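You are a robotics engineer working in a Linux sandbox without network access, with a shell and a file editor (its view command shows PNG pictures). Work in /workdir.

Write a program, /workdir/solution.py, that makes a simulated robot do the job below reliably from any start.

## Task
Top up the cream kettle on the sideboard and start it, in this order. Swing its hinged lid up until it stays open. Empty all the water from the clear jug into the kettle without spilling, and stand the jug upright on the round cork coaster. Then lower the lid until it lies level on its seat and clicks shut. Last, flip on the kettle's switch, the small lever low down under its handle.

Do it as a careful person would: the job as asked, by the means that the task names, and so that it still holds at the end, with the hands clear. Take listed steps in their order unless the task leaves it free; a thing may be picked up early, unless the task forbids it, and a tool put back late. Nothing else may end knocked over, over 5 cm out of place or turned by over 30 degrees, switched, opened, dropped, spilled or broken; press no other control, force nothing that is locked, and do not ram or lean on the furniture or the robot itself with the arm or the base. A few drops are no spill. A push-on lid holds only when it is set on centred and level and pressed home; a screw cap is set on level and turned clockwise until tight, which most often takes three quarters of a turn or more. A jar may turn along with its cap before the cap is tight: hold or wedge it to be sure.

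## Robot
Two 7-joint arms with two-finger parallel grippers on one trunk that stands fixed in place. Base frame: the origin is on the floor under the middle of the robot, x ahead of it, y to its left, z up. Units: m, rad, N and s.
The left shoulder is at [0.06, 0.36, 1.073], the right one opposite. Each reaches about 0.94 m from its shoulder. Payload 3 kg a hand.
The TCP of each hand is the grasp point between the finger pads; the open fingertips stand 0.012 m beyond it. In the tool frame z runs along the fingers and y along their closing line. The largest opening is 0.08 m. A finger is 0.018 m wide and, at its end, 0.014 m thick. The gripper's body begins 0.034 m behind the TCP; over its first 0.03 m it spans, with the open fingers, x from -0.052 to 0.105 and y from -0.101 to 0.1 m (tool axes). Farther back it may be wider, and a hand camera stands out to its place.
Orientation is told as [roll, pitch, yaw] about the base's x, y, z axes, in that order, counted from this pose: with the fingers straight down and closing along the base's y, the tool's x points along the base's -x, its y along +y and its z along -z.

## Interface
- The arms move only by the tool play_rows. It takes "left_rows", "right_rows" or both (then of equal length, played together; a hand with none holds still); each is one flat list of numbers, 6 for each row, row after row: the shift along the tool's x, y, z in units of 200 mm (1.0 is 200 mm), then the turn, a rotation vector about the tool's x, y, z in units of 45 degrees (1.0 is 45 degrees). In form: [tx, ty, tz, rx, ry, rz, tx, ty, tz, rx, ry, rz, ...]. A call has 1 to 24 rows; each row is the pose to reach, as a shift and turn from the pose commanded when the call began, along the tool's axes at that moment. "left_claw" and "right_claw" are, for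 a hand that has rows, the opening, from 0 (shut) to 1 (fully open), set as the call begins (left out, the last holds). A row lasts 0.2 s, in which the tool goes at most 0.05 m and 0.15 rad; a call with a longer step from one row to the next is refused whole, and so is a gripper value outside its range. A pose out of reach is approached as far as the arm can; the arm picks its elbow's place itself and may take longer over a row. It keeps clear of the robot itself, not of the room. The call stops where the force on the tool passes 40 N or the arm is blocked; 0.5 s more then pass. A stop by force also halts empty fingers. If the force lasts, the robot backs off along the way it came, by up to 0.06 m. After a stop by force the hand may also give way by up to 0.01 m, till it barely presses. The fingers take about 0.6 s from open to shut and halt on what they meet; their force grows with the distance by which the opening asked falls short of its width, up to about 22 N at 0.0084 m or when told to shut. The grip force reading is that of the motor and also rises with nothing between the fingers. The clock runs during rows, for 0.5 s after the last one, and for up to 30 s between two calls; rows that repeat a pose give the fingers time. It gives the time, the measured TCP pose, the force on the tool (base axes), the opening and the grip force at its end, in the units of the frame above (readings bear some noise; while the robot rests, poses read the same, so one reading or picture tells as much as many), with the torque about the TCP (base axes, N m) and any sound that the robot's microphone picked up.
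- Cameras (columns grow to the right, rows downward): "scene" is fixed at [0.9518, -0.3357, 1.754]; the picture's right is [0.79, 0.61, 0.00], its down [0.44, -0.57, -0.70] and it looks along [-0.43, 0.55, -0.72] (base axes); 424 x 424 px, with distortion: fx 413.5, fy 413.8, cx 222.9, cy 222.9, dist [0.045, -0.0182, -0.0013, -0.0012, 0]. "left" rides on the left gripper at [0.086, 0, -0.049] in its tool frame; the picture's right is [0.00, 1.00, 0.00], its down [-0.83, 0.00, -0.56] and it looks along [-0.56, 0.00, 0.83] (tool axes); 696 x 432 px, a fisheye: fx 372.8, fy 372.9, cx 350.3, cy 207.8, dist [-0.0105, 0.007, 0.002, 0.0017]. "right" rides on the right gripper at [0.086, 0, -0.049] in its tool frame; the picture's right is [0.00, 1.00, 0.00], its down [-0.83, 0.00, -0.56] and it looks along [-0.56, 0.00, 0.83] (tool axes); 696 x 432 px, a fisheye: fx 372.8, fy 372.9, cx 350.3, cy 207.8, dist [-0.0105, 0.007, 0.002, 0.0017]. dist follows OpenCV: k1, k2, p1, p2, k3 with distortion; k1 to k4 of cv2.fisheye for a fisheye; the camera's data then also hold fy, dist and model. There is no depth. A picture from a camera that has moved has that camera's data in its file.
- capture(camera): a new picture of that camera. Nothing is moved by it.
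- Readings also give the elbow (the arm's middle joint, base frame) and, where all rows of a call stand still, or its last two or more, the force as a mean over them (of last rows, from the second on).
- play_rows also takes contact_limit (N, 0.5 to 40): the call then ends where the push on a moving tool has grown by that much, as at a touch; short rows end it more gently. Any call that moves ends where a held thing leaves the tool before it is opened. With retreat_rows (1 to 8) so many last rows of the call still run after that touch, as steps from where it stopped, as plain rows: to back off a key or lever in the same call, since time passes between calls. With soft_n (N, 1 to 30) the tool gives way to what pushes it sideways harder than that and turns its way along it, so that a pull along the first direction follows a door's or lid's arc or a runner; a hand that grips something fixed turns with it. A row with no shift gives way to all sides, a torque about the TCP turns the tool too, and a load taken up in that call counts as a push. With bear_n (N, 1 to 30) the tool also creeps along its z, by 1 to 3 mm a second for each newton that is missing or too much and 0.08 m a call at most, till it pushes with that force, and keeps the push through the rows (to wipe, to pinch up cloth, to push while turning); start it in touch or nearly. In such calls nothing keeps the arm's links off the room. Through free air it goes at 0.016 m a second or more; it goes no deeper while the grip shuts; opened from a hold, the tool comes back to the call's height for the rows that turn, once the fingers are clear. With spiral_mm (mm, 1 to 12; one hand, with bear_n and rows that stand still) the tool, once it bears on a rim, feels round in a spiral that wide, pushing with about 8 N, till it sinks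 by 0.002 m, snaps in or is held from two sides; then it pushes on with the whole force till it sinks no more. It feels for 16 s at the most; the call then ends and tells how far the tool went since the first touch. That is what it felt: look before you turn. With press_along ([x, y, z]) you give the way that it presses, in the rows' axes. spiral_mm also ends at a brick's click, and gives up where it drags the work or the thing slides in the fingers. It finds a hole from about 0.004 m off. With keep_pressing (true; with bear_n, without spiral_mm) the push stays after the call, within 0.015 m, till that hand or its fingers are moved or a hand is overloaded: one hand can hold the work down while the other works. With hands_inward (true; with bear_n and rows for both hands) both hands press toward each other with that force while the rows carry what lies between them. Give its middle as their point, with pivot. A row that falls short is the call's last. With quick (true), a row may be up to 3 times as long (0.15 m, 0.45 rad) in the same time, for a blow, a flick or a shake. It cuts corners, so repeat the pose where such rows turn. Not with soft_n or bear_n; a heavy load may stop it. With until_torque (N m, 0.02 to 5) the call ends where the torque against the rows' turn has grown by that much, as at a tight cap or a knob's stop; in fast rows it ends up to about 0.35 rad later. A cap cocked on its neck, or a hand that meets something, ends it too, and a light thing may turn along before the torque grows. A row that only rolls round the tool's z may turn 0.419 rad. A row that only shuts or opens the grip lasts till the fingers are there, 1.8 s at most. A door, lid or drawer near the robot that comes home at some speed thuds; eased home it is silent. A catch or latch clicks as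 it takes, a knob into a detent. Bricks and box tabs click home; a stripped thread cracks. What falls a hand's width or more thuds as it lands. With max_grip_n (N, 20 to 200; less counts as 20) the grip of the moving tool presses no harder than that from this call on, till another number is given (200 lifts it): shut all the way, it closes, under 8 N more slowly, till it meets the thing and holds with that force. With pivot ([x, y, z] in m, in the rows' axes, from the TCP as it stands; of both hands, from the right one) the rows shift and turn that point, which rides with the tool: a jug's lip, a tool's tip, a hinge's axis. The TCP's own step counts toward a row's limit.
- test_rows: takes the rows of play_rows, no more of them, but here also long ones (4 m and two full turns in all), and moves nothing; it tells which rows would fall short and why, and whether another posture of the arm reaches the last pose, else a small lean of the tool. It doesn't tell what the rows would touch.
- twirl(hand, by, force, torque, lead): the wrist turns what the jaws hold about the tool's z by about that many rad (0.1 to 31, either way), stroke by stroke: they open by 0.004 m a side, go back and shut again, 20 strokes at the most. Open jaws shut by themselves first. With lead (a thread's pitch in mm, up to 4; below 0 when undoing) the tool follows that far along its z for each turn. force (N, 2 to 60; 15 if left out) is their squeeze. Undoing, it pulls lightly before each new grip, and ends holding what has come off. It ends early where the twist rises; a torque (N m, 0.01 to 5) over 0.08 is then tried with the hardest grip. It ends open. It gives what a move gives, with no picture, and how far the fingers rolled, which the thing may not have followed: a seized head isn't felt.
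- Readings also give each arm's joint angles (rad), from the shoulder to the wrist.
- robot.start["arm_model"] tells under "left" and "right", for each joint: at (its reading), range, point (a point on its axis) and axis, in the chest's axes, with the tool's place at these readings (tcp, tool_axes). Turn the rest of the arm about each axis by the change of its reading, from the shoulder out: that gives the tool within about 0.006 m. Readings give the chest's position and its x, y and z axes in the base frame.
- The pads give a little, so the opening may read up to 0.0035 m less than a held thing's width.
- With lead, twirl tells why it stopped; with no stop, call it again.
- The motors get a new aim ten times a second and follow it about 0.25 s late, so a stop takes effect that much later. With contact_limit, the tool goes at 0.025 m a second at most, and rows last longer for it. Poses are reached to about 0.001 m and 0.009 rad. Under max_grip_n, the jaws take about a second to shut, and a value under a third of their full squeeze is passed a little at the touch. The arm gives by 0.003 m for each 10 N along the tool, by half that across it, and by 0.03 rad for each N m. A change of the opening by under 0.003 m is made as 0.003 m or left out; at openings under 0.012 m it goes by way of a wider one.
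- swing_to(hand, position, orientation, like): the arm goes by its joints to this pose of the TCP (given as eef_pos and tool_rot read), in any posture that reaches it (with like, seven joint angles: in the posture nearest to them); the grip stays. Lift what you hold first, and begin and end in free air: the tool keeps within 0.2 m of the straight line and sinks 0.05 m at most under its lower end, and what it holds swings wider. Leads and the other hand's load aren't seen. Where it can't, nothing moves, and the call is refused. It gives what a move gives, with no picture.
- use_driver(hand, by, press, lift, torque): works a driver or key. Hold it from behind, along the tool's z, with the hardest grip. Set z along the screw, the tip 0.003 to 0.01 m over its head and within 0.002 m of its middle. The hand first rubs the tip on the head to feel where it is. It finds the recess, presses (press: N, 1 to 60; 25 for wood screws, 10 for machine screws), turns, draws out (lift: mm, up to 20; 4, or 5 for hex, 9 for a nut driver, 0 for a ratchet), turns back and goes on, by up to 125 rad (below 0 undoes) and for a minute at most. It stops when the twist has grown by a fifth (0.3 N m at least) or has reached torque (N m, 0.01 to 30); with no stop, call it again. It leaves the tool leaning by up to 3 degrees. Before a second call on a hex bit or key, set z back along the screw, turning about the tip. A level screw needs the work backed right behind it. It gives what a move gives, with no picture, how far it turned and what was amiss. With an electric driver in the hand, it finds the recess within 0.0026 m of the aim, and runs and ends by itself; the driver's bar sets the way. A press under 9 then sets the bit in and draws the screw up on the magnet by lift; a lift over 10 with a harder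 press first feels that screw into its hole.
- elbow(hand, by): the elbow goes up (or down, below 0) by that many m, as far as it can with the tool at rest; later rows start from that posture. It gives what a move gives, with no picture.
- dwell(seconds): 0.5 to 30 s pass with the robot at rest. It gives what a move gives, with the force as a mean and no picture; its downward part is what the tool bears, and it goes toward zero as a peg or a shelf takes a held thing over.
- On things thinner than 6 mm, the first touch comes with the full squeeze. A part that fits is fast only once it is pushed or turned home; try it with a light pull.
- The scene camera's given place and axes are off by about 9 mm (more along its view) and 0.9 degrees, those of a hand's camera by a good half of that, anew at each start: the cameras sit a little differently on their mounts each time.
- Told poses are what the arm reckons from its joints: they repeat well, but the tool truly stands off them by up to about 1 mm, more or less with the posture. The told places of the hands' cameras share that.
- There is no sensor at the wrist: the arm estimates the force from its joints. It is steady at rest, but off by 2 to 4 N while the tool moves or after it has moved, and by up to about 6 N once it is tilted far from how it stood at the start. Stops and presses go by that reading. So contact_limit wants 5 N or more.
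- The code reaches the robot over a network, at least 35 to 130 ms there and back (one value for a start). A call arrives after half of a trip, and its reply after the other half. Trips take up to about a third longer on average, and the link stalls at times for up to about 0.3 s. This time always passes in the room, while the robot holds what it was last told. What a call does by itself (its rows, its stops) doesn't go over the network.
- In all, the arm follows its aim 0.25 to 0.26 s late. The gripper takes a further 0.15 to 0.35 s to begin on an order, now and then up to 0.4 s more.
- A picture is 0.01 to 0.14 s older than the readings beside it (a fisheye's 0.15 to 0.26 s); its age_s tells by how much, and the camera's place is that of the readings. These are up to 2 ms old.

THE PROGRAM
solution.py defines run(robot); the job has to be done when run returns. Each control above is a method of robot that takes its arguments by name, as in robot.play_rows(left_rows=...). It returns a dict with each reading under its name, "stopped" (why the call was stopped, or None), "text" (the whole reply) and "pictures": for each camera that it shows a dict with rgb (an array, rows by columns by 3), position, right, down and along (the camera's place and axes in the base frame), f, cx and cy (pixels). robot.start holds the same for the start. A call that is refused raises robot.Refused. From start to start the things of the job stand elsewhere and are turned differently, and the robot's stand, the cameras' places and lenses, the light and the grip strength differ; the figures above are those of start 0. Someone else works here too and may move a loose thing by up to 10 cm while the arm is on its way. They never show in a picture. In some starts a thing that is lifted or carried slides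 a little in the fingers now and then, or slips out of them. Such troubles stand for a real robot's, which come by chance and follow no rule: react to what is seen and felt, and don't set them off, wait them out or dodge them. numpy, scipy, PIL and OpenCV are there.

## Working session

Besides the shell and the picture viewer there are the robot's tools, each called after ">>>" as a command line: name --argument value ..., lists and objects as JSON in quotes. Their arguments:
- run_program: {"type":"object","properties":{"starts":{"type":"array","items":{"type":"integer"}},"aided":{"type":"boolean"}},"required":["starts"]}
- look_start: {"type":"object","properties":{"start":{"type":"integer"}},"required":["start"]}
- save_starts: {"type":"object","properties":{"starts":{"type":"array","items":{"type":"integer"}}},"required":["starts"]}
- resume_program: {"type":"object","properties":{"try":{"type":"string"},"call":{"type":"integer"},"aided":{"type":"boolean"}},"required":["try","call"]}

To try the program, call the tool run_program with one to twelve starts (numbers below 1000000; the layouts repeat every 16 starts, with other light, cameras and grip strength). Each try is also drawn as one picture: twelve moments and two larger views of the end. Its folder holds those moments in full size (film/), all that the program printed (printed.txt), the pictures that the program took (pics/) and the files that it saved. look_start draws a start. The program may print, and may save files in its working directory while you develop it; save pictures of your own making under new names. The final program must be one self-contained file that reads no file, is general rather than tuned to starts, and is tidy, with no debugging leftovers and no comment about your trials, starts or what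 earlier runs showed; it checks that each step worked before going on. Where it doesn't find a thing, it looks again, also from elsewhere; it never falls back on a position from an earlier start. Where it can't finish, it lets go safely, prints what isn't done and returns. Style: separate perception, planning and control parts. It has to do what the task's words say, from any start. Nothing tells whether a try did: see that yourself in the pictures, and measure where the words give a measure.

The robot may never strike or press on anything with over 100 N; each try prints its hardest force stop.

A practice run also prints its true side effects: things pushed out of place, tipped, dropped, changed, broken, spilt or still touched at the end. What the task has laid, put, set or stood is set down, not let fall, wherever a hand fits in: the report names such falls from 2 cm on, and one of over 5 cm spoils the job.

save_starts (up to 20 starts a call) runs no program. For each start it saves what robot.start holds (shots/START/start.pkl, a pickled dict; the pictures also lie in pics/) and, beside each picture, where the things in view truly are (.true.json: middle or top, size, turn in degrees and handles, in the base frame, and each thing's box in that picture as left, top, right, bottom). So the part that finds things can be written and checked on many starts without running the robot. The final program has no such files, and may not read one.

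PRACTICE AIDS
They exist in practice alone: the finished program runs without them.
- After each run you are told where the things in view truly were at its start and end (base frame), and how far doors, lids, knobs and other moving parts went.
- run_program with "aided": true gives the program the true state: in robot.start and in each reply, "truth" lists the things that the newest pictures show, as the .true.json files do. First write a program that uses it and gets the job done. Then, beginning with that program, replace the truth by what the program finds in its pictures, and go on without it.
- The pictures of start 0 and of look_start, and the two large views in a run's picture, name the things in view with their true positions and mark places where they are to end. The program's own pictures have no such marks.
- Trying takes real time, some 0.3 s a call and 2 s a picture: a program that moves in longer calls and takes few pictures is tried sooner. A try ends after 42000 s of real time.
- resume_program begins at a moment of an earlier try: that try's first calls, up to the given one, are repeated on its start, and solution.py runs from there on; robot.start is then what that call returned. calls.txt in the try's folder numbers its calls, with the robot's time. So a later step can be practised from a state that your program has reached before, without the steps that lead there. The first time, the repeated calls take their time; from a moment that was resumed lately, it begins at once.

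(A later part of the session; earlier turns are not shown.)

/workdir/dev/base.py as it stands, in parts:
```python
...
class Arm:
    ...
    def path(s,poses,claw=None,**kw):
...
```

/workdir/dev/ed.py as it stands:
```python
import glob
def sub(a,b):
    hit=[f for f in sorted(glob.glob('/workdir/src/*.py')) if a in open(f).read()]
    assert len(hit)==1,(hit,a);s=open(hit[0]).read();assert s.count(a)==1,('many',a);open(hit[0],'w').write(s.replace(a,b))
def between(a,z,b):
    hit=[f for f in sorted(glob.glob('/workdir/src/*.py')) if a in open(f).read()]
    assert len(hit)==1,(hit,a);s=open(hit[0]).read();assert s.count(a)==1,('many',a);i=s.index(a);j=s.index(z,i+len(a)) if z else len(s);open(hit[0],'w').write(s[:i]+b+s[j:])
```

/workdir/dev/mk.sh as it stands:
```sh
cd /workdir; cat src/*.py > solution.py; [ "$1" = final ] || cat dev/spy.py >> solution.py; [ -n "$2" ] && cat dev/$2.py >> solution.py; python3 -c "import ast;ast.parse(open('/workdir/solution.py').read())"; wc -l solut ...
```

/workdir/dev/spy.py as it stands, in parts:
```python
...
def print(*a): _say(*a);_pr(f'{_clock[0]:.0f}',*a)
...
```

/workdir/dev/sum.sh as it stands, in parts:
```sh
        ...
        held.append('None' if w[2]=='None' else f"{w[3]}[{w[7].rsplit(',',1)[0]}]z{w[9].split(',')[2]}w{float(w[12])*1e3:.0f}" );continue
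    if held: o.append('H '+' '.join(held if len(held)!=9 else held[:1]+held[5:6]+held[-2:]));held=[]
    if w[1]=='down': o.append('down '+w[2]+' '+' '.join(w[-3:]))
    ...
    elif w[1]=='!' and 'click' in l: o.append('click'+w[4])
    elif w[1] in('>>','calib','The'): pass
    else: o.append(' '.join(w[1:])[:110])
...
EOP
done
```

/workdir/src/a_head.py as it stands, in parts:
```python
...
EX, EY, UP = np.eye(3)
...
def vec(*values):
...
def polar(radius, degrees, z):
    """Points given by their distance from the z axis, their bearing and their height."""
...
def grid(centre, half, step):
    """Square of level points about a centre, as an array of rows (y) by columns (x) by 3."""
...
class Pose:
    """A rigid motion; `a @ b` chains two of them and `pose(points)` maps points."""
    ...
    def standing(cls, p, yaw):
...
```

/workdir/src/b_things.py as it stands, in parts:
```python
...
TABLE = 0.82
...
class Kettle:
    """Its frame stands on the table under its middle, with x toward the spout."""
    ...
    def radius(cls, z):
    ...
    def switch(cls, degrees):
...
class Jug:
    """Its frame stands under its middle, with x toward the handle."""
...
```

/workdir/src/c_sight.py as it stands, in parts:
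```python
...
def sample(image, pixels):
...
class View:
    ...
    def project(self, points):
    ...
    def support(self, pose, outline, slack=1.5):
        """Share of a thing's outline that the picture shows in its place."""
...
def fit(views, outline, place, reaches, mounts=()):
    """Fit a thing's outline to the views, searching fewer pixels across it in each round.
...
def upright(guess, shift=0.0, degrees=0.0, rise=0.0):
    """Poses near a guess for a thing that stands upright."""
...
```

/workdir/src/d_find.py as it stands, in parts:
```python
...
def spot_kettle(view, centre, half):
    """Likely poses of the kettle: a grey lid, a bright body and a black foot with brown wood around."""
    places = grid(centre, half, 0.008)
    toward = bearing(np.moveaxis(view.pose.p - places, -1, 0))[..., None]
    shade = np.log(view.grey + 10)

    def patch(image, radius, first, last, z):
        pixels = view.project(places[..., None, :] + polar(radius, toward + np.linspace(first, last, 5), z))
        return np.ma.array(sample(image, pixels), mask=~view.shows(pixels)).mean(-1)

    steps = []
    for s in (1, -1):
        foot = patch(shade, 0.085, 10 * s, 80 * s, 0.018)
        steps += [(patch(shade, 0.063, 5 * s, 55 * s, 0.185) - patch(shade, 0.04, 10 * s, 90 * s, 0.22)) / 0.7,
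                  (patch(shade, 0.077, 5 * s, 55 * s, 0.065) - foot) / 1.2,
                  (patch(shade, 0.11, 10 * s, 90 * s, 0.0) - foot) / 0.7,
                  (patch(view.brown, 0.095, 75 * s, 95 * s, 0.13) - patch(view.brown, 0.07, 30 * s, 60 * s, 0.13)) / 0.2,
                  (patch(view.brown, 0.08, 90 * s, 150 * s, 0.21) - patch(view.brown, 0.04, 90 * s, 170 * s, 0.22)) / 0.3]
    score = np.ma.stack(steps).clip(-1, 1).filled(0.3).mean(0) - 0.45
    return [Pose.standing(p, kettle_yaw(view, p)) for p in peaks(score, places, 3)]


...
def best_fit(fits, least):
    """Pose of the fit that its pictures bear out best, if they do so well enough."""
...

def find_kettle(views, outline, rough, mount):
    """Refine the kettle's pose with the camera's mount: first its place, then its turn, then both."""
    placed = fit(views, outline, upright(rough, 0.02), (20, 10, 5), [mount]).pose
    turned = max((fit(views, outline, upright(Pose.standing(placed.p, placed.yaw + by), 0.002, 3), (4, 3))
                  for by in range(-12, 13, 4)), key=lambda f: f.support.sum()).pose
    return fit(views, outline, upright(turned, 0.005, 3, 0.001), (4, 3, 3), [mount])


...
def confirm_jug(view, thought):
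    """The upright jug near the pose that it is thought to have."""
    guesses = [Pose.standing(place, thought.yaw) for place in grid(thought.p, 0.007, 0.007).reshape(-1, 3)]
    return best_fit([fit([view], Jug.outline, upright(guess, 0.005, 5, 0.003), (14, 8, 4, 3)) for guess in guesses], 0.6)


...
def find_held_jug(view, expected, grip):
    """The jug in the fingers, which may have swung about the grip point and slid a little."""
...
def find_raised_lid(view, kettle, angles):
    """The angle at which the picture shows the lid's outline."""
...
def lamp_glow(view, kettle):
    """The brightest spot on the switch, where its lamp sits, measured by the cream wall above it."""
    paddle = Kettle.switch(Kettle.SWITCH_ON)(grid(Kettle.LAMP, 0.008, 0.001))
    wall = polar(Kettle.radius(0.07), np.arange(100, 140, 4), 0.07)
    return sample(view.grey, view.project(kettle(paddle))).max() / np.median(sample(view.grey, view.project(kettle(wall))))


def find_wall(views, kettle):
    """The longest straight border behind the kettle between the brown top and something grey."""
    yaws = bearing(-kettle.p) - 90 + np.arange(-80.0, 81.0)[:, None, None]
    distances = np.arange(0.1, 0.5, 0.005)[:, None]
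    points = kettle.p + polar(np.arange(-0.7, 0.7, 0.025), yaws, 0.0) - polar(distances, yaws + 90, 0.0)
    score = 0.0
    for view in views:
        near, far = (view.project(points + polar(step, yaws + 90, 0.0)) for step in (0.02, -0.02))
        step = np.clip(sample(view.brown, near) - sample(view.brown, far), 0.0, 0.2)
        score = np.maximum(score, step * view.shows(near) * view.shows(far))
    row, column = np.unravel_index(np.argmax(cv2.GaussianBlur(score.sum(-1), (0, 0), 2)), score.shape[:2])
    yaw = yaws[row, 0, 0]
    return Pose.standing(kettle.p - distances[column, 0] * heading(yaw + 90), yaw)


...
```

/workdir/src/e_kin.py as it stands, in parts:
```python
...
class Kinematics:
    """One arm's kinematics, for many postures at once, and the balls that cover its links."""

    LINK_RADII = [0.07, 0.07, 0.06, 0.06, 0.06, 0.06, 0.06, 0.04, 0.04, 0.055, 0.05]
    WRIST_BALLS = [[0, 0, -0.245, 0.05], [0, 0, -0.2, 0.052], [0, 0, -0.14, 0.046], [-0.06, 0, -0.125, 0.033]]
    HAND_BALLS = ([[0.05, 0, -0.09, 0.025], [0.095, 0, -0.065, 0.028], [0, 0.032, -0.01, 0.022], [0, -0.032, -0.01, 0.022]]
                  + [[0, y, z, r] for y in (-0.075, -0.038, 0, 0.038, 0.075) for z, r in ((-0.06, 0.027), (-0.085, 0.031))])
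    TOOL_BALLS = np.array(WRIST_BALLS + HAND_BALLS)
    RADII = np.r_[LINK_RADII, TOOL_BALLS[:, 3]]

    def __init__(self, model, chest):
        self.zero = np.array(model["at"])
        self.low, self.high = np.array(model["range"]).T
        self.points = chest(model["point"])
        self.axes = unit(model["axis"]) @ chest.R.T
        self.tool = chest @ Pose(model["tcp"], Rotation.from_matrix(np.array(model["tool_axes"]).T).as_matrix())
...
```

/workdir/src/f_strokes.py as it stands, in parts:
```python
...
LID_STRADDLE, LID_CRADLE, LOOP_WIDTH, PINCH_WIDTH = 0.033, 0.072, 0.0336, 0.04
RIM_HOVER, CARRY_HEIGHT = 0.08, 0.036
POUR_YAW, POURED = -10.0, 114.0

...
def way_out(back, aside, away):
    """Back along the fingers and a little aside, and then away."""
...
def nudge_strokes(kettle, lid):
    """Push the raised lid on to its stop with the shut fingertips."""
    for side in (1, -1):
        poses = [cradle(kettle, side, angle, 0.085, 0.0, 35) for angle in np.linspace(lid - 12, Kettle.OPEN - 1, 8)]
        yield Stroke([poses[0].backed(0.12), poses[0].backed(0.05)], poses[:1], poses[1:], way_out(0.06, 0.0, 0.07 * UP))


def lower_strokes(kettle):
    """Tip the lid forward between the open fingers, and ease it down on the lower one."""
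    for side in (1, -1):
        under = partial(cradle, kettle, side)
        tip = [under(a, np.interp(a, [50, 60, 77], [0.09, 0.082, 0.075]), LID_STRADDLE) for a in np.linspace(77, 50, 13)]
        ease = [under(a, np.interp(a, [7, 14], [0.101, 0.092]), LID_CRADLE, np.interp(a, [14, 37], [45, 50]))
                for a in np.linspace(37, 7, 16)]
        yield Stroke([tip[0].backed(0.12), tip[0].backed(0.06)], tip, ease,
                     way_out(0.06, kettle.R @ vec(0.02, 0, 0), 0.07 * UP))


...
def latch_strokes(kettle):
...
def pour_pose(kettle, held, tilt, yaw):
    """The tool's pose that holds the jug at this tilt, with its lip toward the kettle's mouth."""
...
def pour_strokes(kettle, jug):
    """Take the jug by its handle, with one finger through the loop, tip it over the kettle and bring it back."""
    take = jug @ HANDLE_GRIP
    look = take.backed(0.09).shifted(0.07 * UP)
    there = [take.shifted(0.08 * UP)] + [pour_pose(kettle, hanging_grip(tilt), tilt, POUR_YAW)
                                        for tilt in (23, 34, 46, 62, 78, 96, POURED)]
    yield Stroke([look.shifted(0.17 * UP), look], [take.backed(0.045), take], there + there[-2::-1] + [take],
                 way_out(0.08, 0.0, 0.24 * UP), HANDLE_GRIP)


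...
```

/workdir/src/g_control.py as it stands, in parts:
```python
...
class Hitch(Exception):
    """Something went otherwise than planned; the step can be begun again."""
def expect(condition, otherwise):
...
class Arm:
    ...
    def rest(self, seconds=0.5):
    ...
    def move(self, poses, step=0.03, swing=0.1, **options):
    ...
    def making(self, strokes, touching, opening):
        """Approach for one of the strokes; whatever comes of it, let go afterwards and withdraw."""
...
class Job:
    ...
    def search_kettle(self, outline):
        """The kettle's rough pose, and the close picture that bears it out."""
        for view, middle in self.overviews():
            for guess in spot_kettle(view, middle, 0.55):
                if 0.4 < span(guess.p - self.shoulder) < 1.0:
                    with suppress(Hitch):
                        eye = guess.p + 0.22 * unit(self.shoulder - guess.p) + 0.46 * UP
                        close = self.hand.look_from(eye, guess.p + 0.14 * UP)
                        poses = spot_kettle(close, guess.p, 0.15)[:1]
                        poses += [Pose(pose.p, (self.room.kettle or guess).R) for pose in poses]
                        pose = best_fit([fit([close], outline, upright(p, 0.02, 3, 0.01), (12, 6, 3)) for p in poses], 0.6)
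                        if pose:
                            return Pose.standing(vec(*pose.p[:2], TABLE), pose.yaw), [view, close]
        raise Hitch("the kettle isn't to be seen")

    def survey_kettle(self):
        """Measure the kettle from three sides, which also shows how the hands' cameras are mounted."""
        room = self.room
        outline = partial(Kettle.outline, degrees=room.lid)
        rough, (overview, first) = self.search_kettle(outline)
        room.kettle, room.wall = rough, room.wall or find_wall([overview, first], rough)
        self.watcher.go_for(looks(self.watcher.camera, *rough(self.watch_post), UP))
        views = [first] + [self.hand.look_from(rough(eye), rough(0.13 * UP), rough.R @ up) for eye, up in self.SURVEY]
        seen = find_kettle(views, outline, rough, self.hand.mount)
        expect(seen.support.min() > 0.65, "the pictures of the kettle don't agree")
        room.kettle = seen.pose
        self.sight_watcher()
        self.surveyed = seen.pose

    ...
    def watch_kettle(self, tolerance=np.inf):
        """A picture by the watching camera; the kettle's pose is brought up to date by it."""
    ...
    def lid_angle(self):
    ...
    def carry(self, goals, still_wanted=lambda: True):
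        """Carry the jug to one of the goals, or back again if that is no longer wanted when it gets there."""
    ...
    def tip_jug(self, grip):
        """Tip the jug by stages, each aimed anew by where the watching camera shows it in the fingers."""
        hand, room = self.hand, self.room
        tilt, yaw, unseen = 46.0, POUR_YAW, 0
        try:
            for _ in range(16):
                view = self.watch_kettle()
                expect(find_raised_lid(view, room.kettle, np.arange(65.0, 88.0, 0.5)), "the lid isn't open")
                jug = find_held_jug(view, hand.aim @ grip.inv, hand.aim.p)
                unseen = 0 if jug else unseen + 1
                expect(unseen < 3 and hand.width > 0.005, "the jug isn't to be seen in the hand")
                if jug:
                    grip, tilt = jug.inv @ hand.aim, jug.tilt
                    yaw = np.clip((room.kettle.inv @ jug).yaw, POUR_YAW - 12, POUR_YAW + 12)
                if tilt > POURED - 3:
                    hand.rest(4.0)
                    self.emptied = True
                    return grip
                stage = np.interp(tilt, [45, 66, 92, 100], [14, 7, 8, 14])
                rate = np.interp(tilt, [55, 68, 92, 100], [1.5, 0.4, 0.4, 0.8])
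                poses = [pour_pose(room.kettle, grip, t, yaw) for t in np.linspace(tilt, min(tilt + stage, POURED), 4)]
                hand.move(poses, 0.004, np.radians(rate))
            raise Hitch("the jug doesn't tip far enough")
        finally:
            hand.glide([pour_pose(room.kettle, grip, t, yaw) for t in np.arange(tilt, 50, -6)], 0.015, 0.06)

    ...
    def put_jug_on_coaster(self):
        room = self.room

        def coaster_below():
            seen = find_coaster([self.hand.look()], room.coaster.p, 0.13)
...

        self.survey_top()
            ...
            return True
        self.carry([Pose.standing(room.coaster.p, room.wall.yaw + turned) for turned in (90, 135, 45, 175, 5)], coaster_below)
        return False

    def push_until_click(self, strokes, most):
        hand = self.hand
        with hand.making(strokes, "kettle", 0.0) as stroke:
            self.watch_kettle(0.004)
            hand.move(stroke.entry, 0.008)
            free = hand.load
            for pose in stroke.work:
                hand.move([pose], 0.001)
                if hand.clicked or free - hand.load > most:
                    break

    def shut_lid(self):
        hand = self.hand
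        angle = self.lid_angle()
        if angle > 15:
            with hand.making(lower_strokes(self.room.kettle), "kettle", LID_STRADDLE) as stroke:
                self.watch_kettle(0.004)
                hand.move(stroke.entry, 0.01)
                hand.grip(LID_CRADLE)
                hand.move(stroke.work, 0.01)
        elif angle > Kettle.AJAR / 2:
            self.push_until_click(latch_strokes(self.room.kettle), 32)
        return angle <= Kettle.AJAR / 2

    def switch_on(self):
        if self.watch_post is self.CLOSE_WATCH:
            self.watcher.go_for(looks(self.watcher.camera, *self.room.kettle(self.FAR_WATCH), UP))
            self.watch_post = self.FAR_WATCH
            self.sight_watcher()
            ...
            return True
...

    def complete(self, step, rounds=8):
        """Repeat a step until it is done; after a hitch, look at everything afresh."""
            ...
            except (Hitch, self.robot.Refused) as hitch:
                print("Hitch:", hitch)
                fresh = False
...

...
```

View /workdir/dev/a.png

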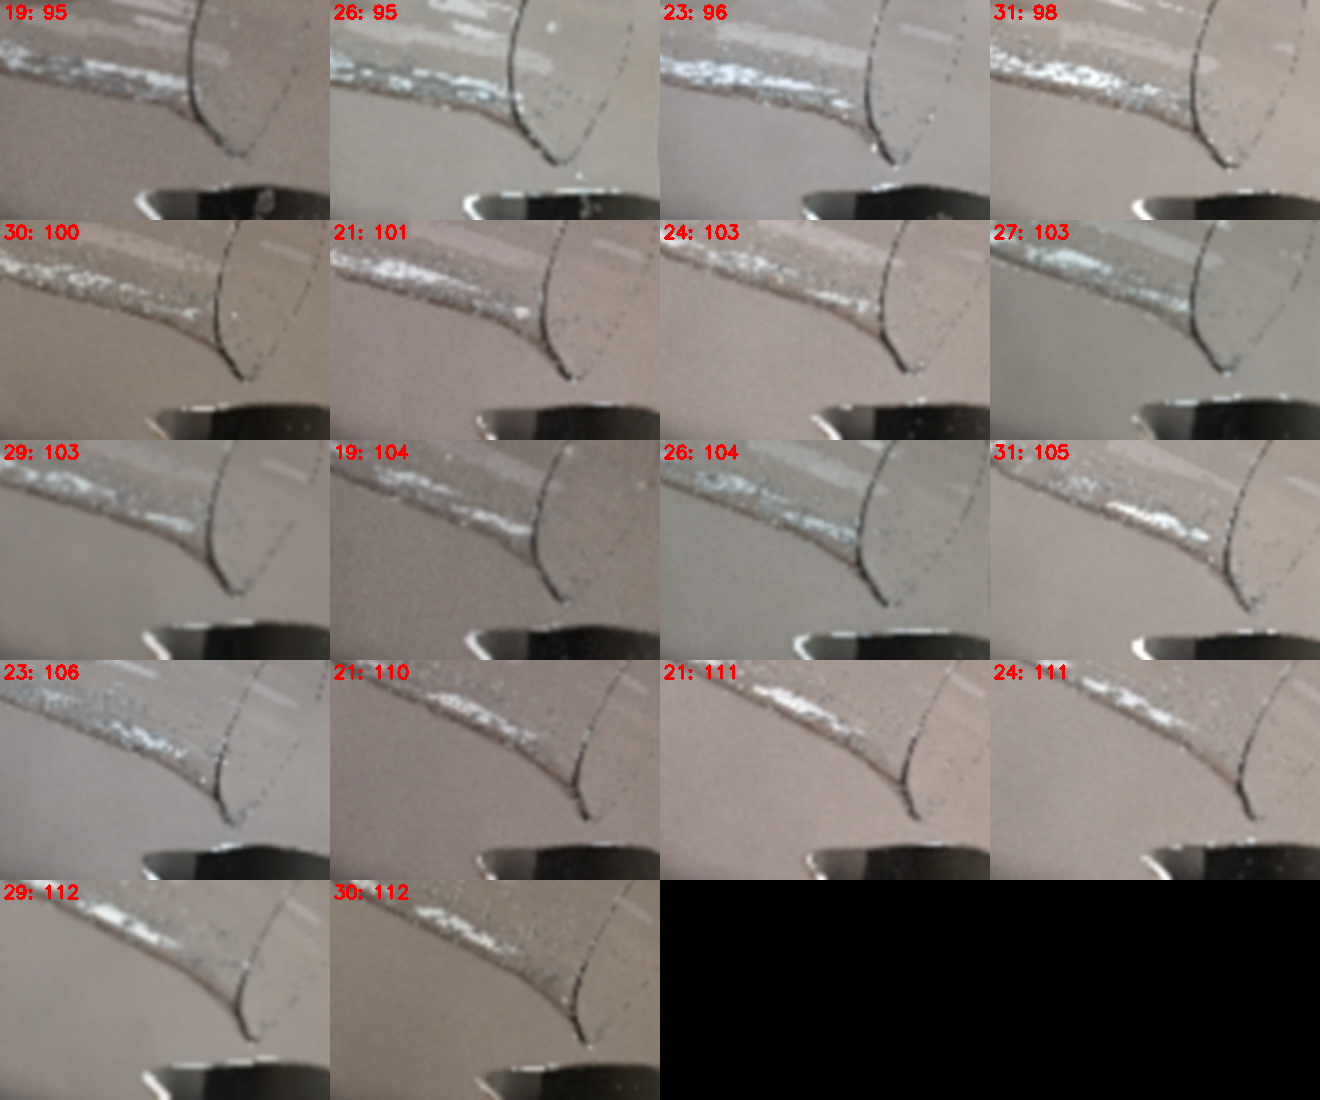

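```bash
cd /workdir/dev && cat > /tmp/e.py <<'EOF'
import sys;sys.path.insert(0,'/workdir/dev')
from ed import *
sub("shade = np.log(view.grey + 10)\n","shade, brown = np.log(view.grey + 10), view.brown\n")
sub("(patch(view.brown, 0.095, 75 * s, 95 * s, 0.13) - patch(view.brown,","(patch(brown, 0.095, 75 * s, 95 * s, 0.13) - patch(brown,")
sub("(patch(view.brown, 0.08, 90 * s, 150 * s, 0.21) - patch(view.brown,","(patch(brown, 0.08, 90 * s, 150 * s, 0.21) - patch(brown,")
sub("    return best_fit([fit([view], Jug.outline, upright(guess, 0.005, 5, 0.003), (14, 8, 4, 3)) for guess in guesses], 0.6)",
"    fits = [fit([view], Jug.outline, upright(guess, 0.005, 5, 0.003), (14, 8, 4, 3)) for guess in guesses]\n    return best_fit(fits, 0.6)")
between('''    paddle = Kettle.switch(''','''def find_wall''','''    paddle = view.project(kettle(Kettle.switch(Kettle.SWITCH_ON)(grid(Kettle.LAMP, 0.008, 0.001))))
    wall = view.project(kettle(polar(Kettle.radius(0.07), np.arange(100, 140, 4), 0.07)))
    return sample(view.grey, paddle).max() / np.median(sample(view.grey, wall))


''')
between('''    HAND_BALLS = (''','''    TOOL_BALLS''','''    HAND_BALLS = ([[0.05, 0, -0.09, 0.025], [0.095, 0, -0.065, 0.028]]
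                  + [[0, y, -0.01, 0.022] for y in (-0.032, 0.032)]
                  + [[0, y, z, r] for y in np.linspace(-0.075, 0.075, 5) for z, r in ((-0.06, 0.027), (-0.085, 0.031))])
''')
sub("poses[:1], poses[1:], way_out(0.06, 0.0, 0.07 * UP))","poses[:1], poses[1:],\n                     way_out(0.06, 0.0, 0.07 * UP))")
sub("LID_STRADDLE) for a in np.linspace(77, 50, 13)]","LID_STRADDLE)\n               for a in np.linspace(77, 50, 13)]")
between('''                        poses = spot_kettle(close''','''        raise Hitch("the kettle isn't to be seen")''','''                        pose = confirm_kettle(close, outline, Pose(guess.p, (self.room.kettle or guess).R))
                        if pose:
                            return pose, view, close
''')
sub("The kettle's rough pose, and the close picture that bears it out.","The kettle's rough pose, the wide picture that shows it, and the close one that bears it out.")
sub("rough, (overview, first) =","rough, overview, first =")
sub('''def find_kettle(views''','''def confirm_kettle(view, outline, thought):
    """The kettle's rough pose near the one that it is thought to have."""
    guesses = spot_kettle(view, thought.p, 0.15)[:1]
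    guesses += [Pose(guess.p, thought.R) for guess in guesses]
    pose = best_fit([fit([view], outline, upright(guess, 0.02, 3, 0.01), (12, 6, 3)) for guess in guesses], 0.6)
    return pose and Pose.standing(vec(*pose.p[:2], TABLE), pose.yaw)


def find_kettle(views''')
sub("seen.support.min() > 0.65","seen.support.mean() > 0.75")
sub('''        self.carry([Pose.standing(room.coaster.p, room.wall.yaw + turned) for turned in (90, 135, 45, 175, 5)], coaster_below)
''','''        goals = [Pose.standing(room.coaster.p, room.wall.yaw + turned) for turned in (90, 135, 45, 175, 5)]
        self.carry(goals, coaster_below)
''')
sub("POUR_YAW, POURED = -10.0, 114.0","POUR_YAW, TILT_EMPTY, TILT_LAST = -10.0, 105.0, 112.0")
sub("78, 96, POURED)]","78, 96, TILT_LAST)]")
between('''        tilt, yaw, unseen = 46.0''','''            raise Hitch("the jug doesn't tip''','''        tilt, yaw, unseen = 46.0, POUR_YAW, 0
        try:
            for _ in range(16):
                view = self.watch_kettle()
                expect(find_raised_lid(view, room.kettle, np.arange(65.0, 88.0, 0.5)), "the lid isn't open")
                jug = find_held_jug(view, hand.aim @ grip.inv, hand.aim.p)
                unseen = 0 if jug else unseen + 1
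                expect(unseen < 3 and hand.width > 0.005, "the jug isn't to be seen in the hand")
                if jug:
                    grip, tilt = jug.inv @ hand.aim, jug.tilt
                    yaw = np.clip((room.kettle.inv @ jug).yaw, POUR_YAW - 12, POUR_YAW + 12)
                if tilt > TILT_EMPTY:
                    hand.rest(4.0)
                    self.emptied = True
                    return grip
                expect(tilt < 55 or hand.width < 0.021, "the handle is twisting out of the fingers")
                goal = min(tilt + np.interp(tilt, [45, 66, 88, 96], [14, 7, 7, 14]), TILT_LAST)
                rate = np.interp(tilt, [55, 68, 92, 100], [1.5, 0.4, 0.4, 0.8])
                poses = [pour_pose(room.kettle, grip, t, yaw) for t in np.linspace(tilt, goal, 4)]
                hand.move(poses, 0.004, np.radians(rate))
                tilt = goal
''')
between('''    def push_until_click(''','''    def switch_on''','''    def push_until_click(self, strokes, most):
        """Push on by small steps until a click is heard, or with so many N at the most."""
        hand = self.hand
        with hand.making(strokes, "kettle", 0.0) as stroke:
            self.watch_kettle(0.004)
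            hand.move(stroke.entry, 0.008)
            free = hand.load
            for pose in stroke.work:
                hand.move([pose], 0.001)
                if hand.clicked or free - hand.load > most:
                    break
            return hand.clicked

    def shut_lid(self):
        hand = self.hand
        before = self.lid_angle()
        if before > 15:
            with hand.making(lower_strokes(self.room.kettle), "kettle", LID_STRADDLE) as stroke:
                self.watch_kettle(0.004)
                hand.move(stroke.entry, 0.01)
                hand.grip(LID_CRADLE)
                hand.move(stroke.work, 0.01)
            return False
        clicked = self.push_until_click(latch_strokes(self.room.kettle), 30)
        after = self.lid_angle()
        return after < Kettle.AJAR / 2 or (clicked and before - after > Kettle.AJAR / 2)

''')
sub("rounds=8","rounds=12")
sub('print("Hitch:", hitch)','print(f"Looking again: {hitch}.")')
EOF
python3 /tmp/e.py; sh mk.sh; sed -i "s/len(held)!=9/len(held) not in(8,9) or 'None' in held/; s/elif w\[1\] in('>>'/elif 'short by 0.0 m' in l or w[1] in('>>'/" sum.sh
```

```text
1496 solution.py
```

>>> run_program --starts '[36,37,38,39,40,41,42,43,44,48,49,50]'

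```text
start 36: the program ran to its end; ended at 400 s after 232 calls; force stops 0; side effects: none; picture: runs/032_start36/film.png
truly, at the start (base frame, m): kettle lid middle [0.827, 0.175, 1.035], turned to -0.0 degrees (shut 0.0, open 82.0); water jug middle [0.702, 0.35, 0.925], turned -6.0 degrees; kettle middle [0.846, 0.155, 0.934], turned -45.0 degrees; coaster middle [0.452, 0.477, 0.823], turned -37.0 degrees; kettle switch middle [0.795, 0.07, 0.858], turned to 0.0 degrees (shut 0.0, open 14.0)
truly, at the end (base frame, m): kettle lid middle [0.828, 0.176, 1.035], turned to -0.0 degrees (shut 0.0, open 82.0); water jug middle [0.44, 0.466, 0.931], turned -145.0 degrees; kettle middle [0.848, 0.156, 0.934], turned -44.0 degrees; coaster middle [0.452, 0.477, 0.823], turned -38.0 degrees; kettle switch middle [0.798, 0.071, 0.849], turned to 14.0 degrees (shut 0.0, open 14.0)
truly, parts that move: kettle lid turns from 0 (shut) to 82 (open) degrees: -0 at the start, -0 to 81.8 on the way, -0 at the end; kettle switch turns from 0 (shut) to 14 (open) degrees: 0 at the start, 0 to 14 on the way, 14 at the end; top sideboard drawer slides from 0 (shut) to 318 (open) mm: 0 at the start, 0 to 0 on the way, 0 at the end; right sideboard door turns from 0 (shut) to 108 (open) degrees: 0 at the start, 0 to 0 on the way, 0 at the end
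400 The kettle is topped up, shut and switched on.

start 37: the program ran to its end; ended at 389 s after 230 calls; force stops 0; side effects: none; picture: runs/032_start37/film.png
truly, at the start (base frame, m): kettle lid middle [0.862, 0.14, 1.035], turned to -0.0 degrees (shut 0.0, open 82.0); water jug middle [0.585, 0.302, 0.925], turned -2.0 degrees; kettle middle [0.881, 0.12, 0.934], turned -45.0 degrees; coaster middle [0.518, 0.507, 0.823], turned -159.0 degrees; kettle switch middle [0.83, 0.035, 0.858], turned to 0.0 degrees (shut 0.0, open 14.0)
truly, at the end (base frame, m): kettle lid middle [0.862, 0.139, 1.035], turned to -0.0 degrees (shut 0.0, open 82.0); water jug middle [0.499, 0.491, 0.931], turned -134.0 degrees; kettle middle [0.881, 0.119, 0.934], turned -45.0 degrees; kettle switch middle [0.831, 0.034, 0.849], turned to 14.0 degrees (shut 0.0, open 14.0)
truly, parts that move: kettle lid turns from 0 (shut) to 82 (open) degrees: -0 at the start, -0 to 81.9 on the way, -0 at the end; kettle switch turns from 0 (shut) to 14 (open) degrees: 0 at the start, 0 to 14 on the way, 14 at the end; top sideboard drawer slides from 0 (shut) to 318 (open) mm: 0 at the start, 0 to 0 on the way, 0 at the end; right sideboard door turns from 0 (shut) to 108 (open) degrees: 0 at the start, 0 to 0 on the way, 0 at the end
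389 The kettle is topped up, shut and switched on.

start 38: the program ran to its end; ended at 387 s after 231 calls; force stops 0; side effects: none; picture: runs/032_start38/film.png
truly, at the start (base frame, m): kettle lid middle [0.827, 0.175, 1.035], turned to -0.0 degrees (shut 0.0, open 82.0); water jug middle [0.631, 0.565, 0.925], turned 128.0 degrees; kettle middle [0.846, 0.155, 0.934], turned -45.0 degrees; coaster middle [0.494, 0.37, 0.823], turned 144.0 degrees; kettle switch middle [0.795, 0.07, 0.858], turned to 0.0 degrees (shut 0.0, open 14.0)
truly, at the end (base frame, m): kettle lid middle [0.826, 0.173, 1.035], turned to -0.0 degrees (shut 0.0, open 82.0); water jug middle [0.475, 0.354, 0.931], turned -136.0 degrees; kettle middle [0.845, 0.153, 0.934], turned -44.0 degrees; coaster middle [0.494, 0.37, 0.823], turned 144.0 degrees; kettle switch middle [0.795, 0.068, 0.849], turned to 14.0 degrees (shut 0.0, open 14.0)
truly, parts that move: kettle lid turns from 0 (shut) to 82 (open) degrees: -0 at the start, -0 to 81.8 on the way, -0 at the end; kettle switch turns from 0 (shut) to 14 (open) degrees: 0 at the start, 0 to 14 on the way, 14 at the end; top sideboard drawer slides from 0 (shut) to 318 (open) mm: 0 at the start, 0 to 0 on the way, 0 at the end; right sideboard door turns from 0 (shut) to 108 (open) degrees: 0 at the start, 0 to 0 on the way, 0 at the end
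387 The kettle is topped up, shut and switched on.

start 39: the program ran to its end; ended at 378 s after 229 calls; force stops 1, the hardest at 40 N; side effects: none; picture: runs/032_start39/film.png
truly, at the start (base frame, m): kettle lid middle [0.827, 0.175, 1.035], turned to -0.0 degrees (shut 0.0, open 82.0); water jug middle [0.616, 0.268, 0.925], turned -17.0 degrees; kettle middle [0.846, 0.155, 0.934], turned -45.0 degrees; coaster middle [0.449, 0.446, 0.823], turned 94.0 degrees; kettle switch middle [0.795, 0.07, 0.858], turned to 0.0 degrees (shut 0.0, open 14.0)
truly, at the end (base frame, m): kettle lid middle [0.828, 0.177, 1.035], turned to -0.0 degrees (shut 0.0, open 82.0); water jug middle [0.432, 0.432, 0.931], turned -135.0 degrees; kettle middle [0.847, 0.157, 0.934], turned -45.0 degrees; coaster middle [0.449, 0.446, 0.823], turned 94.0 degrees; kettle switch middle [0.797, 0.073, 0.849], turned to 14.0 degrees (shut 0.0, open 14.0)
truly, parts that move: kettle lid turns from 0 (shut) to 82 (open) degrees: -0 at the start, -0 to 81.9 on the way, -0 at the end; kettle switch turns from 0 (shut) to 14 (open) degrees: 0 at the start, 0 to 14 on the way, 14 at the end; top sideboard drawer slides from 0 (shut) to 318 (open) mm: 0 at the start, 0 to 0 on the way, 0 at the end; right sideboard door turns from 0 (shut) to 108 (open) degrees: 0 at the start, 0 to 0 on the way, 0 at the end
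378 The kettle is topped up, shut and switched on.

start 40: the program ran to its end; ended at 385 s after 232 calls; force stops 0; side effects: none; picture: runs/032_start40/film.png
truly, at the start (base frame, m): kettle lid middle [0.862, 0.211, 1.035], turned to -0.0 degrees (shut 0.0, open 82.0); water jug middle [0.636, 0.407, 0.925], turned 3.0 degrees; kettle middle [0.881, 0.191, 0.934], turned -45.0 degrees; coaster middle [0.46, 0.52, 0.823], turned -115.0 degrees; kettle switch middle [0.83, 0.105, 0.858], turned to 0.0 degrees (shut 0.0, open 14.0)
truly, at the end (base frame, m): kettle lid middle [0.863, 0.212, 1.035], turned to -0.0 degrees (shut 0.0, open 82.0); water jug middle [0.444, 0.504, 0.931], turned -133.0 degrees; kettle middle [0.883, 0.191, 0.934], turned -45.0 degrees; coaster middle [0.46, 0.52, 0.823], turned -115.0 degrees; kettle switch middle [0.832, 0.107, 0.849], turned to 14.0 degrees (shut 0.0, open 14.0)
truly, parts that move: kettle lid turns from 0 (shut) to 82 (open) degrees: -0 at the start, -0 to 81.8 on the way, -0 at the end; kettle switch turns from 0 (shut) to 14 (open) degrees: 0 at the start, 0 to 14 on the way, 14 at the end; top sideboard drawer slides from 0 (shut) to 318 (open) mm: 0 at the start, 0 to 0 on the way, 0 at the end; right sideboard door turns from 0 (shut) to 108 (open) degrees: 0 at the start, 0 to 0 on the way, 0 at the end
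385 The kettle is topped up, shut and switched on.

start 41: the program ran to its end; ended at 387 s after 233 calls; force stops 0; side effects: none; picture: runs/032_start41/film.png
truly, at the start (base frame, m): kettle lid middle [0.827, 0.175, 1.035], turned to -0.0 degrees (shut 0.0, open 82.0); water jug middle [0.607, 0.317, 0.925], turned 58.0 degrees; kettle middle [0.846, 0.155, 0.934], turned -45.0 degrees; coaster middle [0.671, 0.538, 0.823], turned 71.0 degrees; kettle switch middle [0.795, 0.07, 0.858], turned to 0.0 degrees (shut 0.0, open 14.0)
truly, at the end (base frame, m): kettle lid middle [0.829, 0.175, 1.035], turned to -0.0 degrees (shut 0.0, open 82.0); water jug middle [0.65, 0.537, 0.931], turned -177.0 degrees; kettle middle [0.848, 0.155, 0.934], turned -44.0 degrees; kettle switch middle [0.798, 0.071, 0.849], turned to 14.0 degrees (shut 0.0, open 14.0)
truly, parts that move: kettle lid turns from 0 (shut) to 82 (open) degrees: -0 at the start, -0 to 81.8 on the way, -0 at the end; kettle switch turns from 0 (shut) to 14 (open) degrees: 0 at the start, 0 to 14 on the way, 14 at the end; top sideboard drawer slides from 0 (shut) to 318 (open) mm: 0 at the start, 0 to 0 on the way, 0 at the end
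387 The kettle is topped up, shut and switched on.

start 42: the program ran to its end; ended at 390 s after 232 calls; force stops 0; side effects: none; picture: runs/032_start42/film.png
truly, at the start (base frame, m): kettle lid middle [0.862, 0.14, 1.035], turned to -0.0 degrees (shut 0.0, open 82.0); water jug middle [0.752, 0.42, 0.925], turned -90.0 degrees; kettle middle [0.881, 0.12, 0.934], turned -45.0 degrees; coaster middle [0.525, 0.497, 0.823], turned -137.0 degrees; kettle switch middle [0.83, 0.035, 0.858], turned to 0.0 degrees (shut 0.0, open 14.0)
truly, at the end (base frame, m): kettle lid middle [0.862, 0.141, 1.035], turned to -0.0 degrees (shut 0.0, open 82.0); water jug middle [0.507, 0.483, 0.931], turned -138.0 degrees; kettle middle [0.882, 0.121, 0.934], turned -45.0 degrees; kettle switch middle [0.831, 0.037, 0.849], turned to 14.0 degrees (shut 0.0, open 14.0)
truly, parts that move: kettle lid turns from 0 (shut) to 82 (open) degrees: -0 at the start, -0 to 81.9 on the way, -0 at the end; kettle switch turns from 0 (shut) to 14 (open) degrees: 0 at the start, 0 to 14 on the way, 14 at the end; top sideboard drawer slides from 0 (shut) to 318 (open) mm: 0 at the start, 0 to 0 on the way, 0 at the end; right sideboard door turns from 0 (shut) to 108 (open) degrees: 0 at the start, 0 to 0 on the way, 0 at the end
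390 The kettle is topped up, shut and switched on.

start 43: the program ran to its end; ended at 387 s after 225 calls; force stops 0; side effects: none; picture: runs/032_start43/film.png
truly, at the start (base frame, m): kettle lid middle [0.827, 0.175, 1.035], turned to -0.0 degrees (shut 0.0, open 82.0); water jug middle [0.593, 0.29, 0.925], turned -134.0 degrees; kettle middle [0.846, 0.155, 0.934], turned -45.0 degrees; coaster middle [0.53, 0.441, 0.823], turned 40.0 degrees; kettle switch middle [0.795, 0.07, 0.858], turned to 0.0 degrees (shut 0.0, open 14.0)
truly, at the end (base frame, m): kettle lid middle [0.827, 0.175, 1.035], turned to -0.0 degrees (shut 0.0, open 82.0); water jug middle [0.524, 0.427, 0.931], turned -142.0 degrees; kettle middle [0.847, 0.155, 0.934], turned -45.0 degrees; coaster middle [0.53, 0.441, 0.823], turned 40.0 degrees; kettle switch middle [0.796, 0.071, 0.849], turned to 14.0 degrees (shut 0.0, open 14.0)
truly, parts that move: kettle lid turns from 0 (shut) to 82 (open) degrees: -0 at the start, -0 to 81.8 on the way, -0 at the end; kettle switch turns from 0 (shut) to 14 (open) degrees: 0 at the start, 0 to 14 on the way, 14 at the end; top sideboard drawer slides from 0 (shut) to 318 (open) mm: 0 at the start, 0 to 0 on the way, 0 at the end; right sideboard door turns from 0 (shut) to 108 (open) degrees: 0 at the start, 0 to 0 on the way, 0 at the end
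387 The kettle is topped up, shut and switched on.

start 44: the program ran to its end; ended at 393 s after 236 calls; force stops 0; side effects: none; picture: runs/032_start44/film.png
truly, at the start (base frame, m): kettle lid middle [0.827, 0.176, 1.035], turned to -0.0 degrees (shut 0.0, open 82.0); water jug middle [0.773, 0.452, 0.925], turned 68.0 degrees; kettle middle [0.846, 0.155, 0.934], turned -45.0 degrees; coaster middle [0.591, 0.256, 0.823], turned -71.0 degrees; kettle switch middle [0.795, 0.07, 0.858], turned to 0.0 degrees (shut 0.0, open 14.0)
truly, at the end (base frame, m): kettle lid middle [0.826, 0.172, 1.035], turned to -0.0 degrees (shut 0.0, open 82.0); water jug middle [0.574, 0.242, 0.931], turned -139.0 degrees; kettle middle [0.846, 0.153, 0.934], turned -44.0 degrees; kettle switch middle [0.797, 0.067, 0.849], turned to 14.0 degrees (shut 0.0, open 14.0)
truly, parts that move: kettle lid turns from 0 (shut) to 82 (open) degrees: -0 at the start, -0 to 81.8 on the way, -0 at the end; kettle switch turns from 0 (shut) to 14 (open) degrees: 0 at the start, 0 to 14 on the way, 14 at the end; top sideboard drawer slides from 0 (shut) to 318 (open) mm: 0 at the start, 0 to 0 on the way, 0 at the end; right sideboard door turns from 0 (shut) to 108 (open) degrees: 0 at the start, 0 to 0 on the way, 0 at the end
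393 The kettle is topped up, shut and switched on.

start 48: the program ran to its end; ended at 402 s after 236 calls; force stops 0; side effects: none; picture: runs/032_start48/film.png
truly, at the start (base frame, m): kettle lid middle [0.862, 0.14, 1.035], turned to -0.0 degrees (shut 0.0, open 82.0); water jug middle [0.751, 0.406, 0.925], turned -123.0 degrees; kettle middle [0.881, 0.12, 0.934], turned -45.0 degrees; coaster middle [0.603, 0.469, 0.823], turned 126.0 degrees; kettle switch middle [0.83, 0.035, 0.858], turned to 0.0 degrees (shut 0.0, open 14.0)
truly, at the end (base frame, m): kettle lid middle [0.863, 0.14, 1.035], turned to -0.0 degrees (shut 0.0, open 82.0); water jug middle [0.585, 0.454, 0.931], turned -139.0 degrees; kettle middle [0.883, 0.12, 0.934], turned -45.0 degrees; kettle switch middle [0.832, 0.036, 0.849], turned to 14.0 degrees (shut 0.0, open 14.0)
truly, parts that move: kettle lid turns from 0 (shut) to 82 (open) degrees: -0 at the start, -0 to 81.9 on the way, -0 at the end; kettle switch turns from 0 (shut) to 14 (open) degrees: 0 at the start, 0 to 14 on the way, 14 at the end; top sideboard drawer slides from 0 (shut) to 318 (open) mm: 0 at the start, 0 to 0 on the way, 0 at the end; right sideboard door turns from 0 (shut) to 108 (open) degrees: 0 at the start, 0 to 0 on the way, 0 at the end
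402 The kettle is topped up, shut and switched on.

start 49: the program ran to its end; ended at 405 s after 242 calls; force stops 0; side effects: none; picture: runs/032_start49/film.png
truly, at the start (base frame, m): kettle lid middle [0.862, 0.14, 1.035], turned to -0.0 degrees (shut 0.0, open 82.0); water jug middle [0.655, 0.284, 0.925], turned -152.0 degrees; kettle middle [0.881, 0.12, 0.934], turned -45.0 degrees; coaster middle [0.537, 0.412, 0.823], turned -5.0 degrees; kettle switch middle [0.83, 0.035, 0.858], turned to 0.0 degrees (shut 0.0, open 14.0)
truly, at the end (base frame, m): kettle lid middle [0.864, 0.141, 1.035], turned to -0.0 degrees (shut 0.0, open 82.0); water jug middle [0.519, 0.397, 0.931], turned -136.0 degrees; kettle middle [0.883, 0.12, 0.934], turned -45.0 degrees; kettle switch middle [0.832, 0.036, 0.849], turned to 14.0 degrees (shut 0.0, open 14.0)
truly, parts that move: kettle lid turns from 0 (shut) to 82 (open) degrees: -0 at the start, -0 to 82 on the way, -0 at the end; kettle switch turns from 0 (shut) to 14 (open) degrees: 0 at the start, 0 to 14 on the way, 14 at the end; top sideboard drawer slides from 0 (shut) to 318 (open) mm: 0 at the start, 0 to 0 on the way, 0 at the end; right sideboard door turns from 0 (shut) to 108 (open) degrees: 0 at the start, 0 to 0 on the way, 0 at the end
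405 The kettle is topped up, shut and switched on.

start 50: the program ran to its end; ended at 382 s after 236 calls; force stops 0; side effects: none; picture: runs/032_start50/film.png
truly, at the start (base frame, m): kettle lid middle [0.827, 0.175, 1.035], turned to -0.0 degrees (shut 0.0, open 82.0); water jug middle [0.748, 0.452, 0.925], turned -7.0 degrees; kettle middle [0.846, 0.155, 0.934], turned -45.0 degrees; coaster middle [0.586, 0.216, 0.823], turned 44.0 degrees; kettle switch middle [0.795, 0.07, 0.858], turned to 0.0 degrees (shut 0.0, open 14.0)
truly, at the end (base frame, m): kettle lid middle [0.828, 0.175, 1.035], turned to -0.0 degrees (shut 0.0, open 82.0); water jug middle [0.567, 0.202, 0.931], turned -139.0 degrees; kettle middle [0.847, 0.155, 0.934], turned -44.0 degrees; kettle switch middle [0.798, 0.07, 0.849], turned to 14.0 degrees (shut 0.0, open 14.0)
truly, parts that move: kettle lid turns from 0 (shut) to 82 (open) degrees: -0 at the start, -0 to 81.8 on the way, -0 at the end; kettle switch turns from 0 (shut) to 14 (open) degrees: 0 at the start, 0 to 14 on the way, 14 at the end; top sideboard drawer slides from 0 (shut) to 318 (open) mm: 0 at the start, 0 to 0 on the way, 0 at the end; right sideboard door turns from 0 (shut) to 108 (open) degrees: 0 at the start, 0 to 0 on the way, 0 at the end
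382 The kettle is topped up, shut and switched on.
```

```bash
bash /workdir/dev/sum.sh 032
```

```text
== 032_start36
REFUSED it found no way there; nothing moved | lid-0.2 | g5.2 | down 11.8 8:11 4:7 1:3 | g22.9 | lid2.8 | g22.9 | watch -1,-1,0/1 0.96 | lid81.5 | lid81.5 | g16.1 | H 38[36,-38]z129w15 83[26,3]z131w15 97[24,5]z129w15 110[20,-0]z130w15 | down 11.0 4:-4 1:-2 -3:-8 | g4.4 | down 9.7 17:7 14:7 10:1 | lid81.5 | lid2.8 | click-10.1 | lid-0.0 | lamp0.32 | click1.3 | lamp1.83 | cpu 26
== 032_start37
lid-0.0 | g3.6 | down 11.0 8:10 4:8 1:1 | g22.8 | lid2.8 | g22.8 | lid81.5 | lid81.5 | g15.8 | H 43[41,-25]z126w15 86[25,-1]z125w14 93[26,-4]z124w14 105[23,-2]z123w14 | down 5.9 8:-5 4:-7 1:-10 | g5.0 | down 6.6 14:7 10:6 7:-3 | lid81.5 | lid2.8 | click-15.9 | lid-0.2 | lamp0.26 | click-0.1 | lamp1.8 | cpu 25
== 032_start38
REFUSED it found no way there; nothing moved | lid-0.0 | g5.4 | down 11.1 11:10 8:6 4:-0 | g22.8 | watch -0,1,0/0 0.97 | lid3.0 | g22.9 | lid81.5 | lid81.5 | g16.0 | H 44[39,-23]z121w15 85[25,-2]z122w15 102[23,-1]z121w15 111[19,-2]z120w15 | down 6.6 6:-5 3:-8 -1:-12 | g5.0 | down 8.1 14:7 10:6 7:-1 | lid81.5 | lid3.0 | click-9.5 | lid-0.0 | lamp0.33 | click-1.6 | lamp1.76 | cpu 27
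== 032_start39
lid-0.0 | g5.2 | down 12.4 8:12 4:7 1:2 | g22.7 | ! stopped:stopped in row 11 (left hand): the force on the tool passed its limit at 40 N (the readings are from | watch 1,-1,0/-0 0.97 | lid3.0 | g22.9 | lid81.5 | lid81.5 | g15.8 | H 44[40,-25]z121w15 87[26,-4]z122w15 94[26,-3]z122w15 105[23,-0]z120w15 | down 11.0 7:-3 3:-2 -0:-6 | g5.0 | down 10.5 14:8 10:8 7:0 | lid81.5 | lid3.0 | click-13.8 | lid-0.0 | lamp0.33 | click2.8 | lamp1.49 | cpu 26
== 032_start40
lid-0.0 | g3.2 | down 11.0 8:11 4:9 1:2 | g22.9 | lid3.0 | g22.9 | lid81.5 | lid81.5 | g15.7 | H 43[40,-28]z124w15 86[25,1]z124w14 103[24,-0]z123w14 111[21,-3]z123w15 | down -0.6 -0:-13 -4:-16 -7:-25 | g5.2 | down 7.0 14:8 10:6 7:-1 | lid81.5 | lid3.0 | click-12.6 | lid-0.0 | lamp0.24 | watch 1,-1,0/0 0.74 | click-7.0 | lamp1.57 | cpu 26
== 032_start41
lid-0.0 | g4.1 | down 11.3 8:12 4:9 1:0 | g22.7 | lid3.2 | g22.7 | watch -1,-1,0/1 0.96 | lid82.0 | lid82.0 | g15.8 | H 44[39,-23]z122w15 86[26,-3]z122w15 104[24,-1]z121w15 112[25,-5]z122w15 | down 7.9 -2:-7 -6:-7 -9:-14 | g5.2 | down 9.7 14:6 10:5 7:0 | lid82.0 | lid3.0 | click-16.8 | lid0.2 | lamp0.31 | click-2.2 | lamp1.7 | cpu 32
== 032_start42
lid-0.0 | g5.1 | down 8.7 15:10 11:8 8:1 | g22.8 | lid2.8 | g22.8 | lid82.0 | lid82.0 | g15.8 | H 43[40,-24]z122w15 84[25,-1]z125w14 101[24,-1]z124w14 107[13,3]z129w15 | down 5.8 1:-6 -2:-10 -6:-14 | g5.0 | coaster None 0.44,0.27 | down 8.3 14:7 10:8 7:-2 | lid82.0 | lid3.0 | click-10.7 | lid-0.0 | lamp0.35 | click-1.6 | lamp1.69 | cpu 28
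== 032_start43
lid-0.2 | g5.1 | down 11.0 8:11 4:9 1:3 | g22.8 | lid2.8 | g23.1 | lid81.5 | lid81.5 | g15.9 | H 43[41,-28]z125w15 85[26,-0]z125w14 102[24,3]z125w14 111[21,0]z124w14 | down 6.9 2:-4 -1:-4 -5:-10 | g5.1 | coaster None 0.48,0.40 | down 8.1 8.1 38:5 35:-1 | coaster None 0.49,0.39 | lid81.5 | lid2.8 | click-11.8 | lid-0.0 | lamp0.42 | click-0.3 | lamp1.92 | cpu 26
== 032_start44
lid-0.0 | g5.3 | down 13.5 11:10 8:10 4:4 | g22.7 | lid3.2 | g23.1 | watch -2,2,0/1 0.96 | lid81.5 | lid81.5 | g16.1 | H 43[36,-19]z119w15 86[25,-1]z120w15 104[24,1]z120w15 112[23,-4]z120w15 | down 6.4 4:-5 0:-6 -3:-14 | g4.9 | down 9.9 14:8 10:5 7:-0 | jug 224,100,5/85 0.74,0.32 | lid81.5 | lid3.0 | click-11.7 | lid-0.0 | lamp0.28 | click-1.3 | lamp1.84 | cpu 26
== 032_start48
REFUSED it found no way there; nothing moved | lid-0.0 | g4.9 | down 12.2 11:12 8:8 4:1 | g22.7 | lid3.2 | g22.7 | lid82.0 | lid82.0 | g15.7 | H 43[40,-23]z124w15 85[26,-3]z125w15 103[24,-4]z124w15 110[20,-0]z124w15 | down 2.9 3:-4 -1:-8 -4:-13 | g4.9 | down 8.0 14:7 10:6 7:-2 | lid82.0 | lid3.0 | click-14.7 | lid0.2 | lamp0.36 | click-2.4 | lamp1.93 | cpu 25
== 032_start49
lid-0.0 | g5.0 | down 12.0 8:11 4:7 1:1 | g22.8 | lid3.2 | g23.1 | lid74.5 | lid81.0 | lid81.0 | g15.9 | H 44[41,-30]z125w15 85[25,-0]z125w14 102[21,0]z124w14 111[20,-2]z124w15 | down 10.2 2:-2 -1:-2 -5:-6 | g5.1 | down 7.3 10:8 7:1 3:-5 | coaster None 0.49,0.23 | lid81.5 | lid3.0 | click-10.5 | lid-0.0 | lamp0.36 | click0.7 | lamp1.86 | cpu 26
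== 032_start50
lid-0.0 | g4.0 | down 12.1 11:13 8:8 4:1 | g22.9 | lid3.0 | g23.1 | watch -1,-0,0/1 0.96 | lid81.5 | lid81.5 | g16.0 | H 44[43,-28]z128w16 84[25,-3]z129w14 96[20,2]z127w15 107[15,-3]z127w16 | down 6.5 -1:-2 -4:-7 -8:-16 | g5.0 | down 8.6 10:8 7:2 3:-4 | coaster None 0.30,0.27 | lid81.5 | lid3.0 | click-15.4 | lid0.2 | lamp0.27 | click-2.4 | lamp1.8 | cpu 27
```

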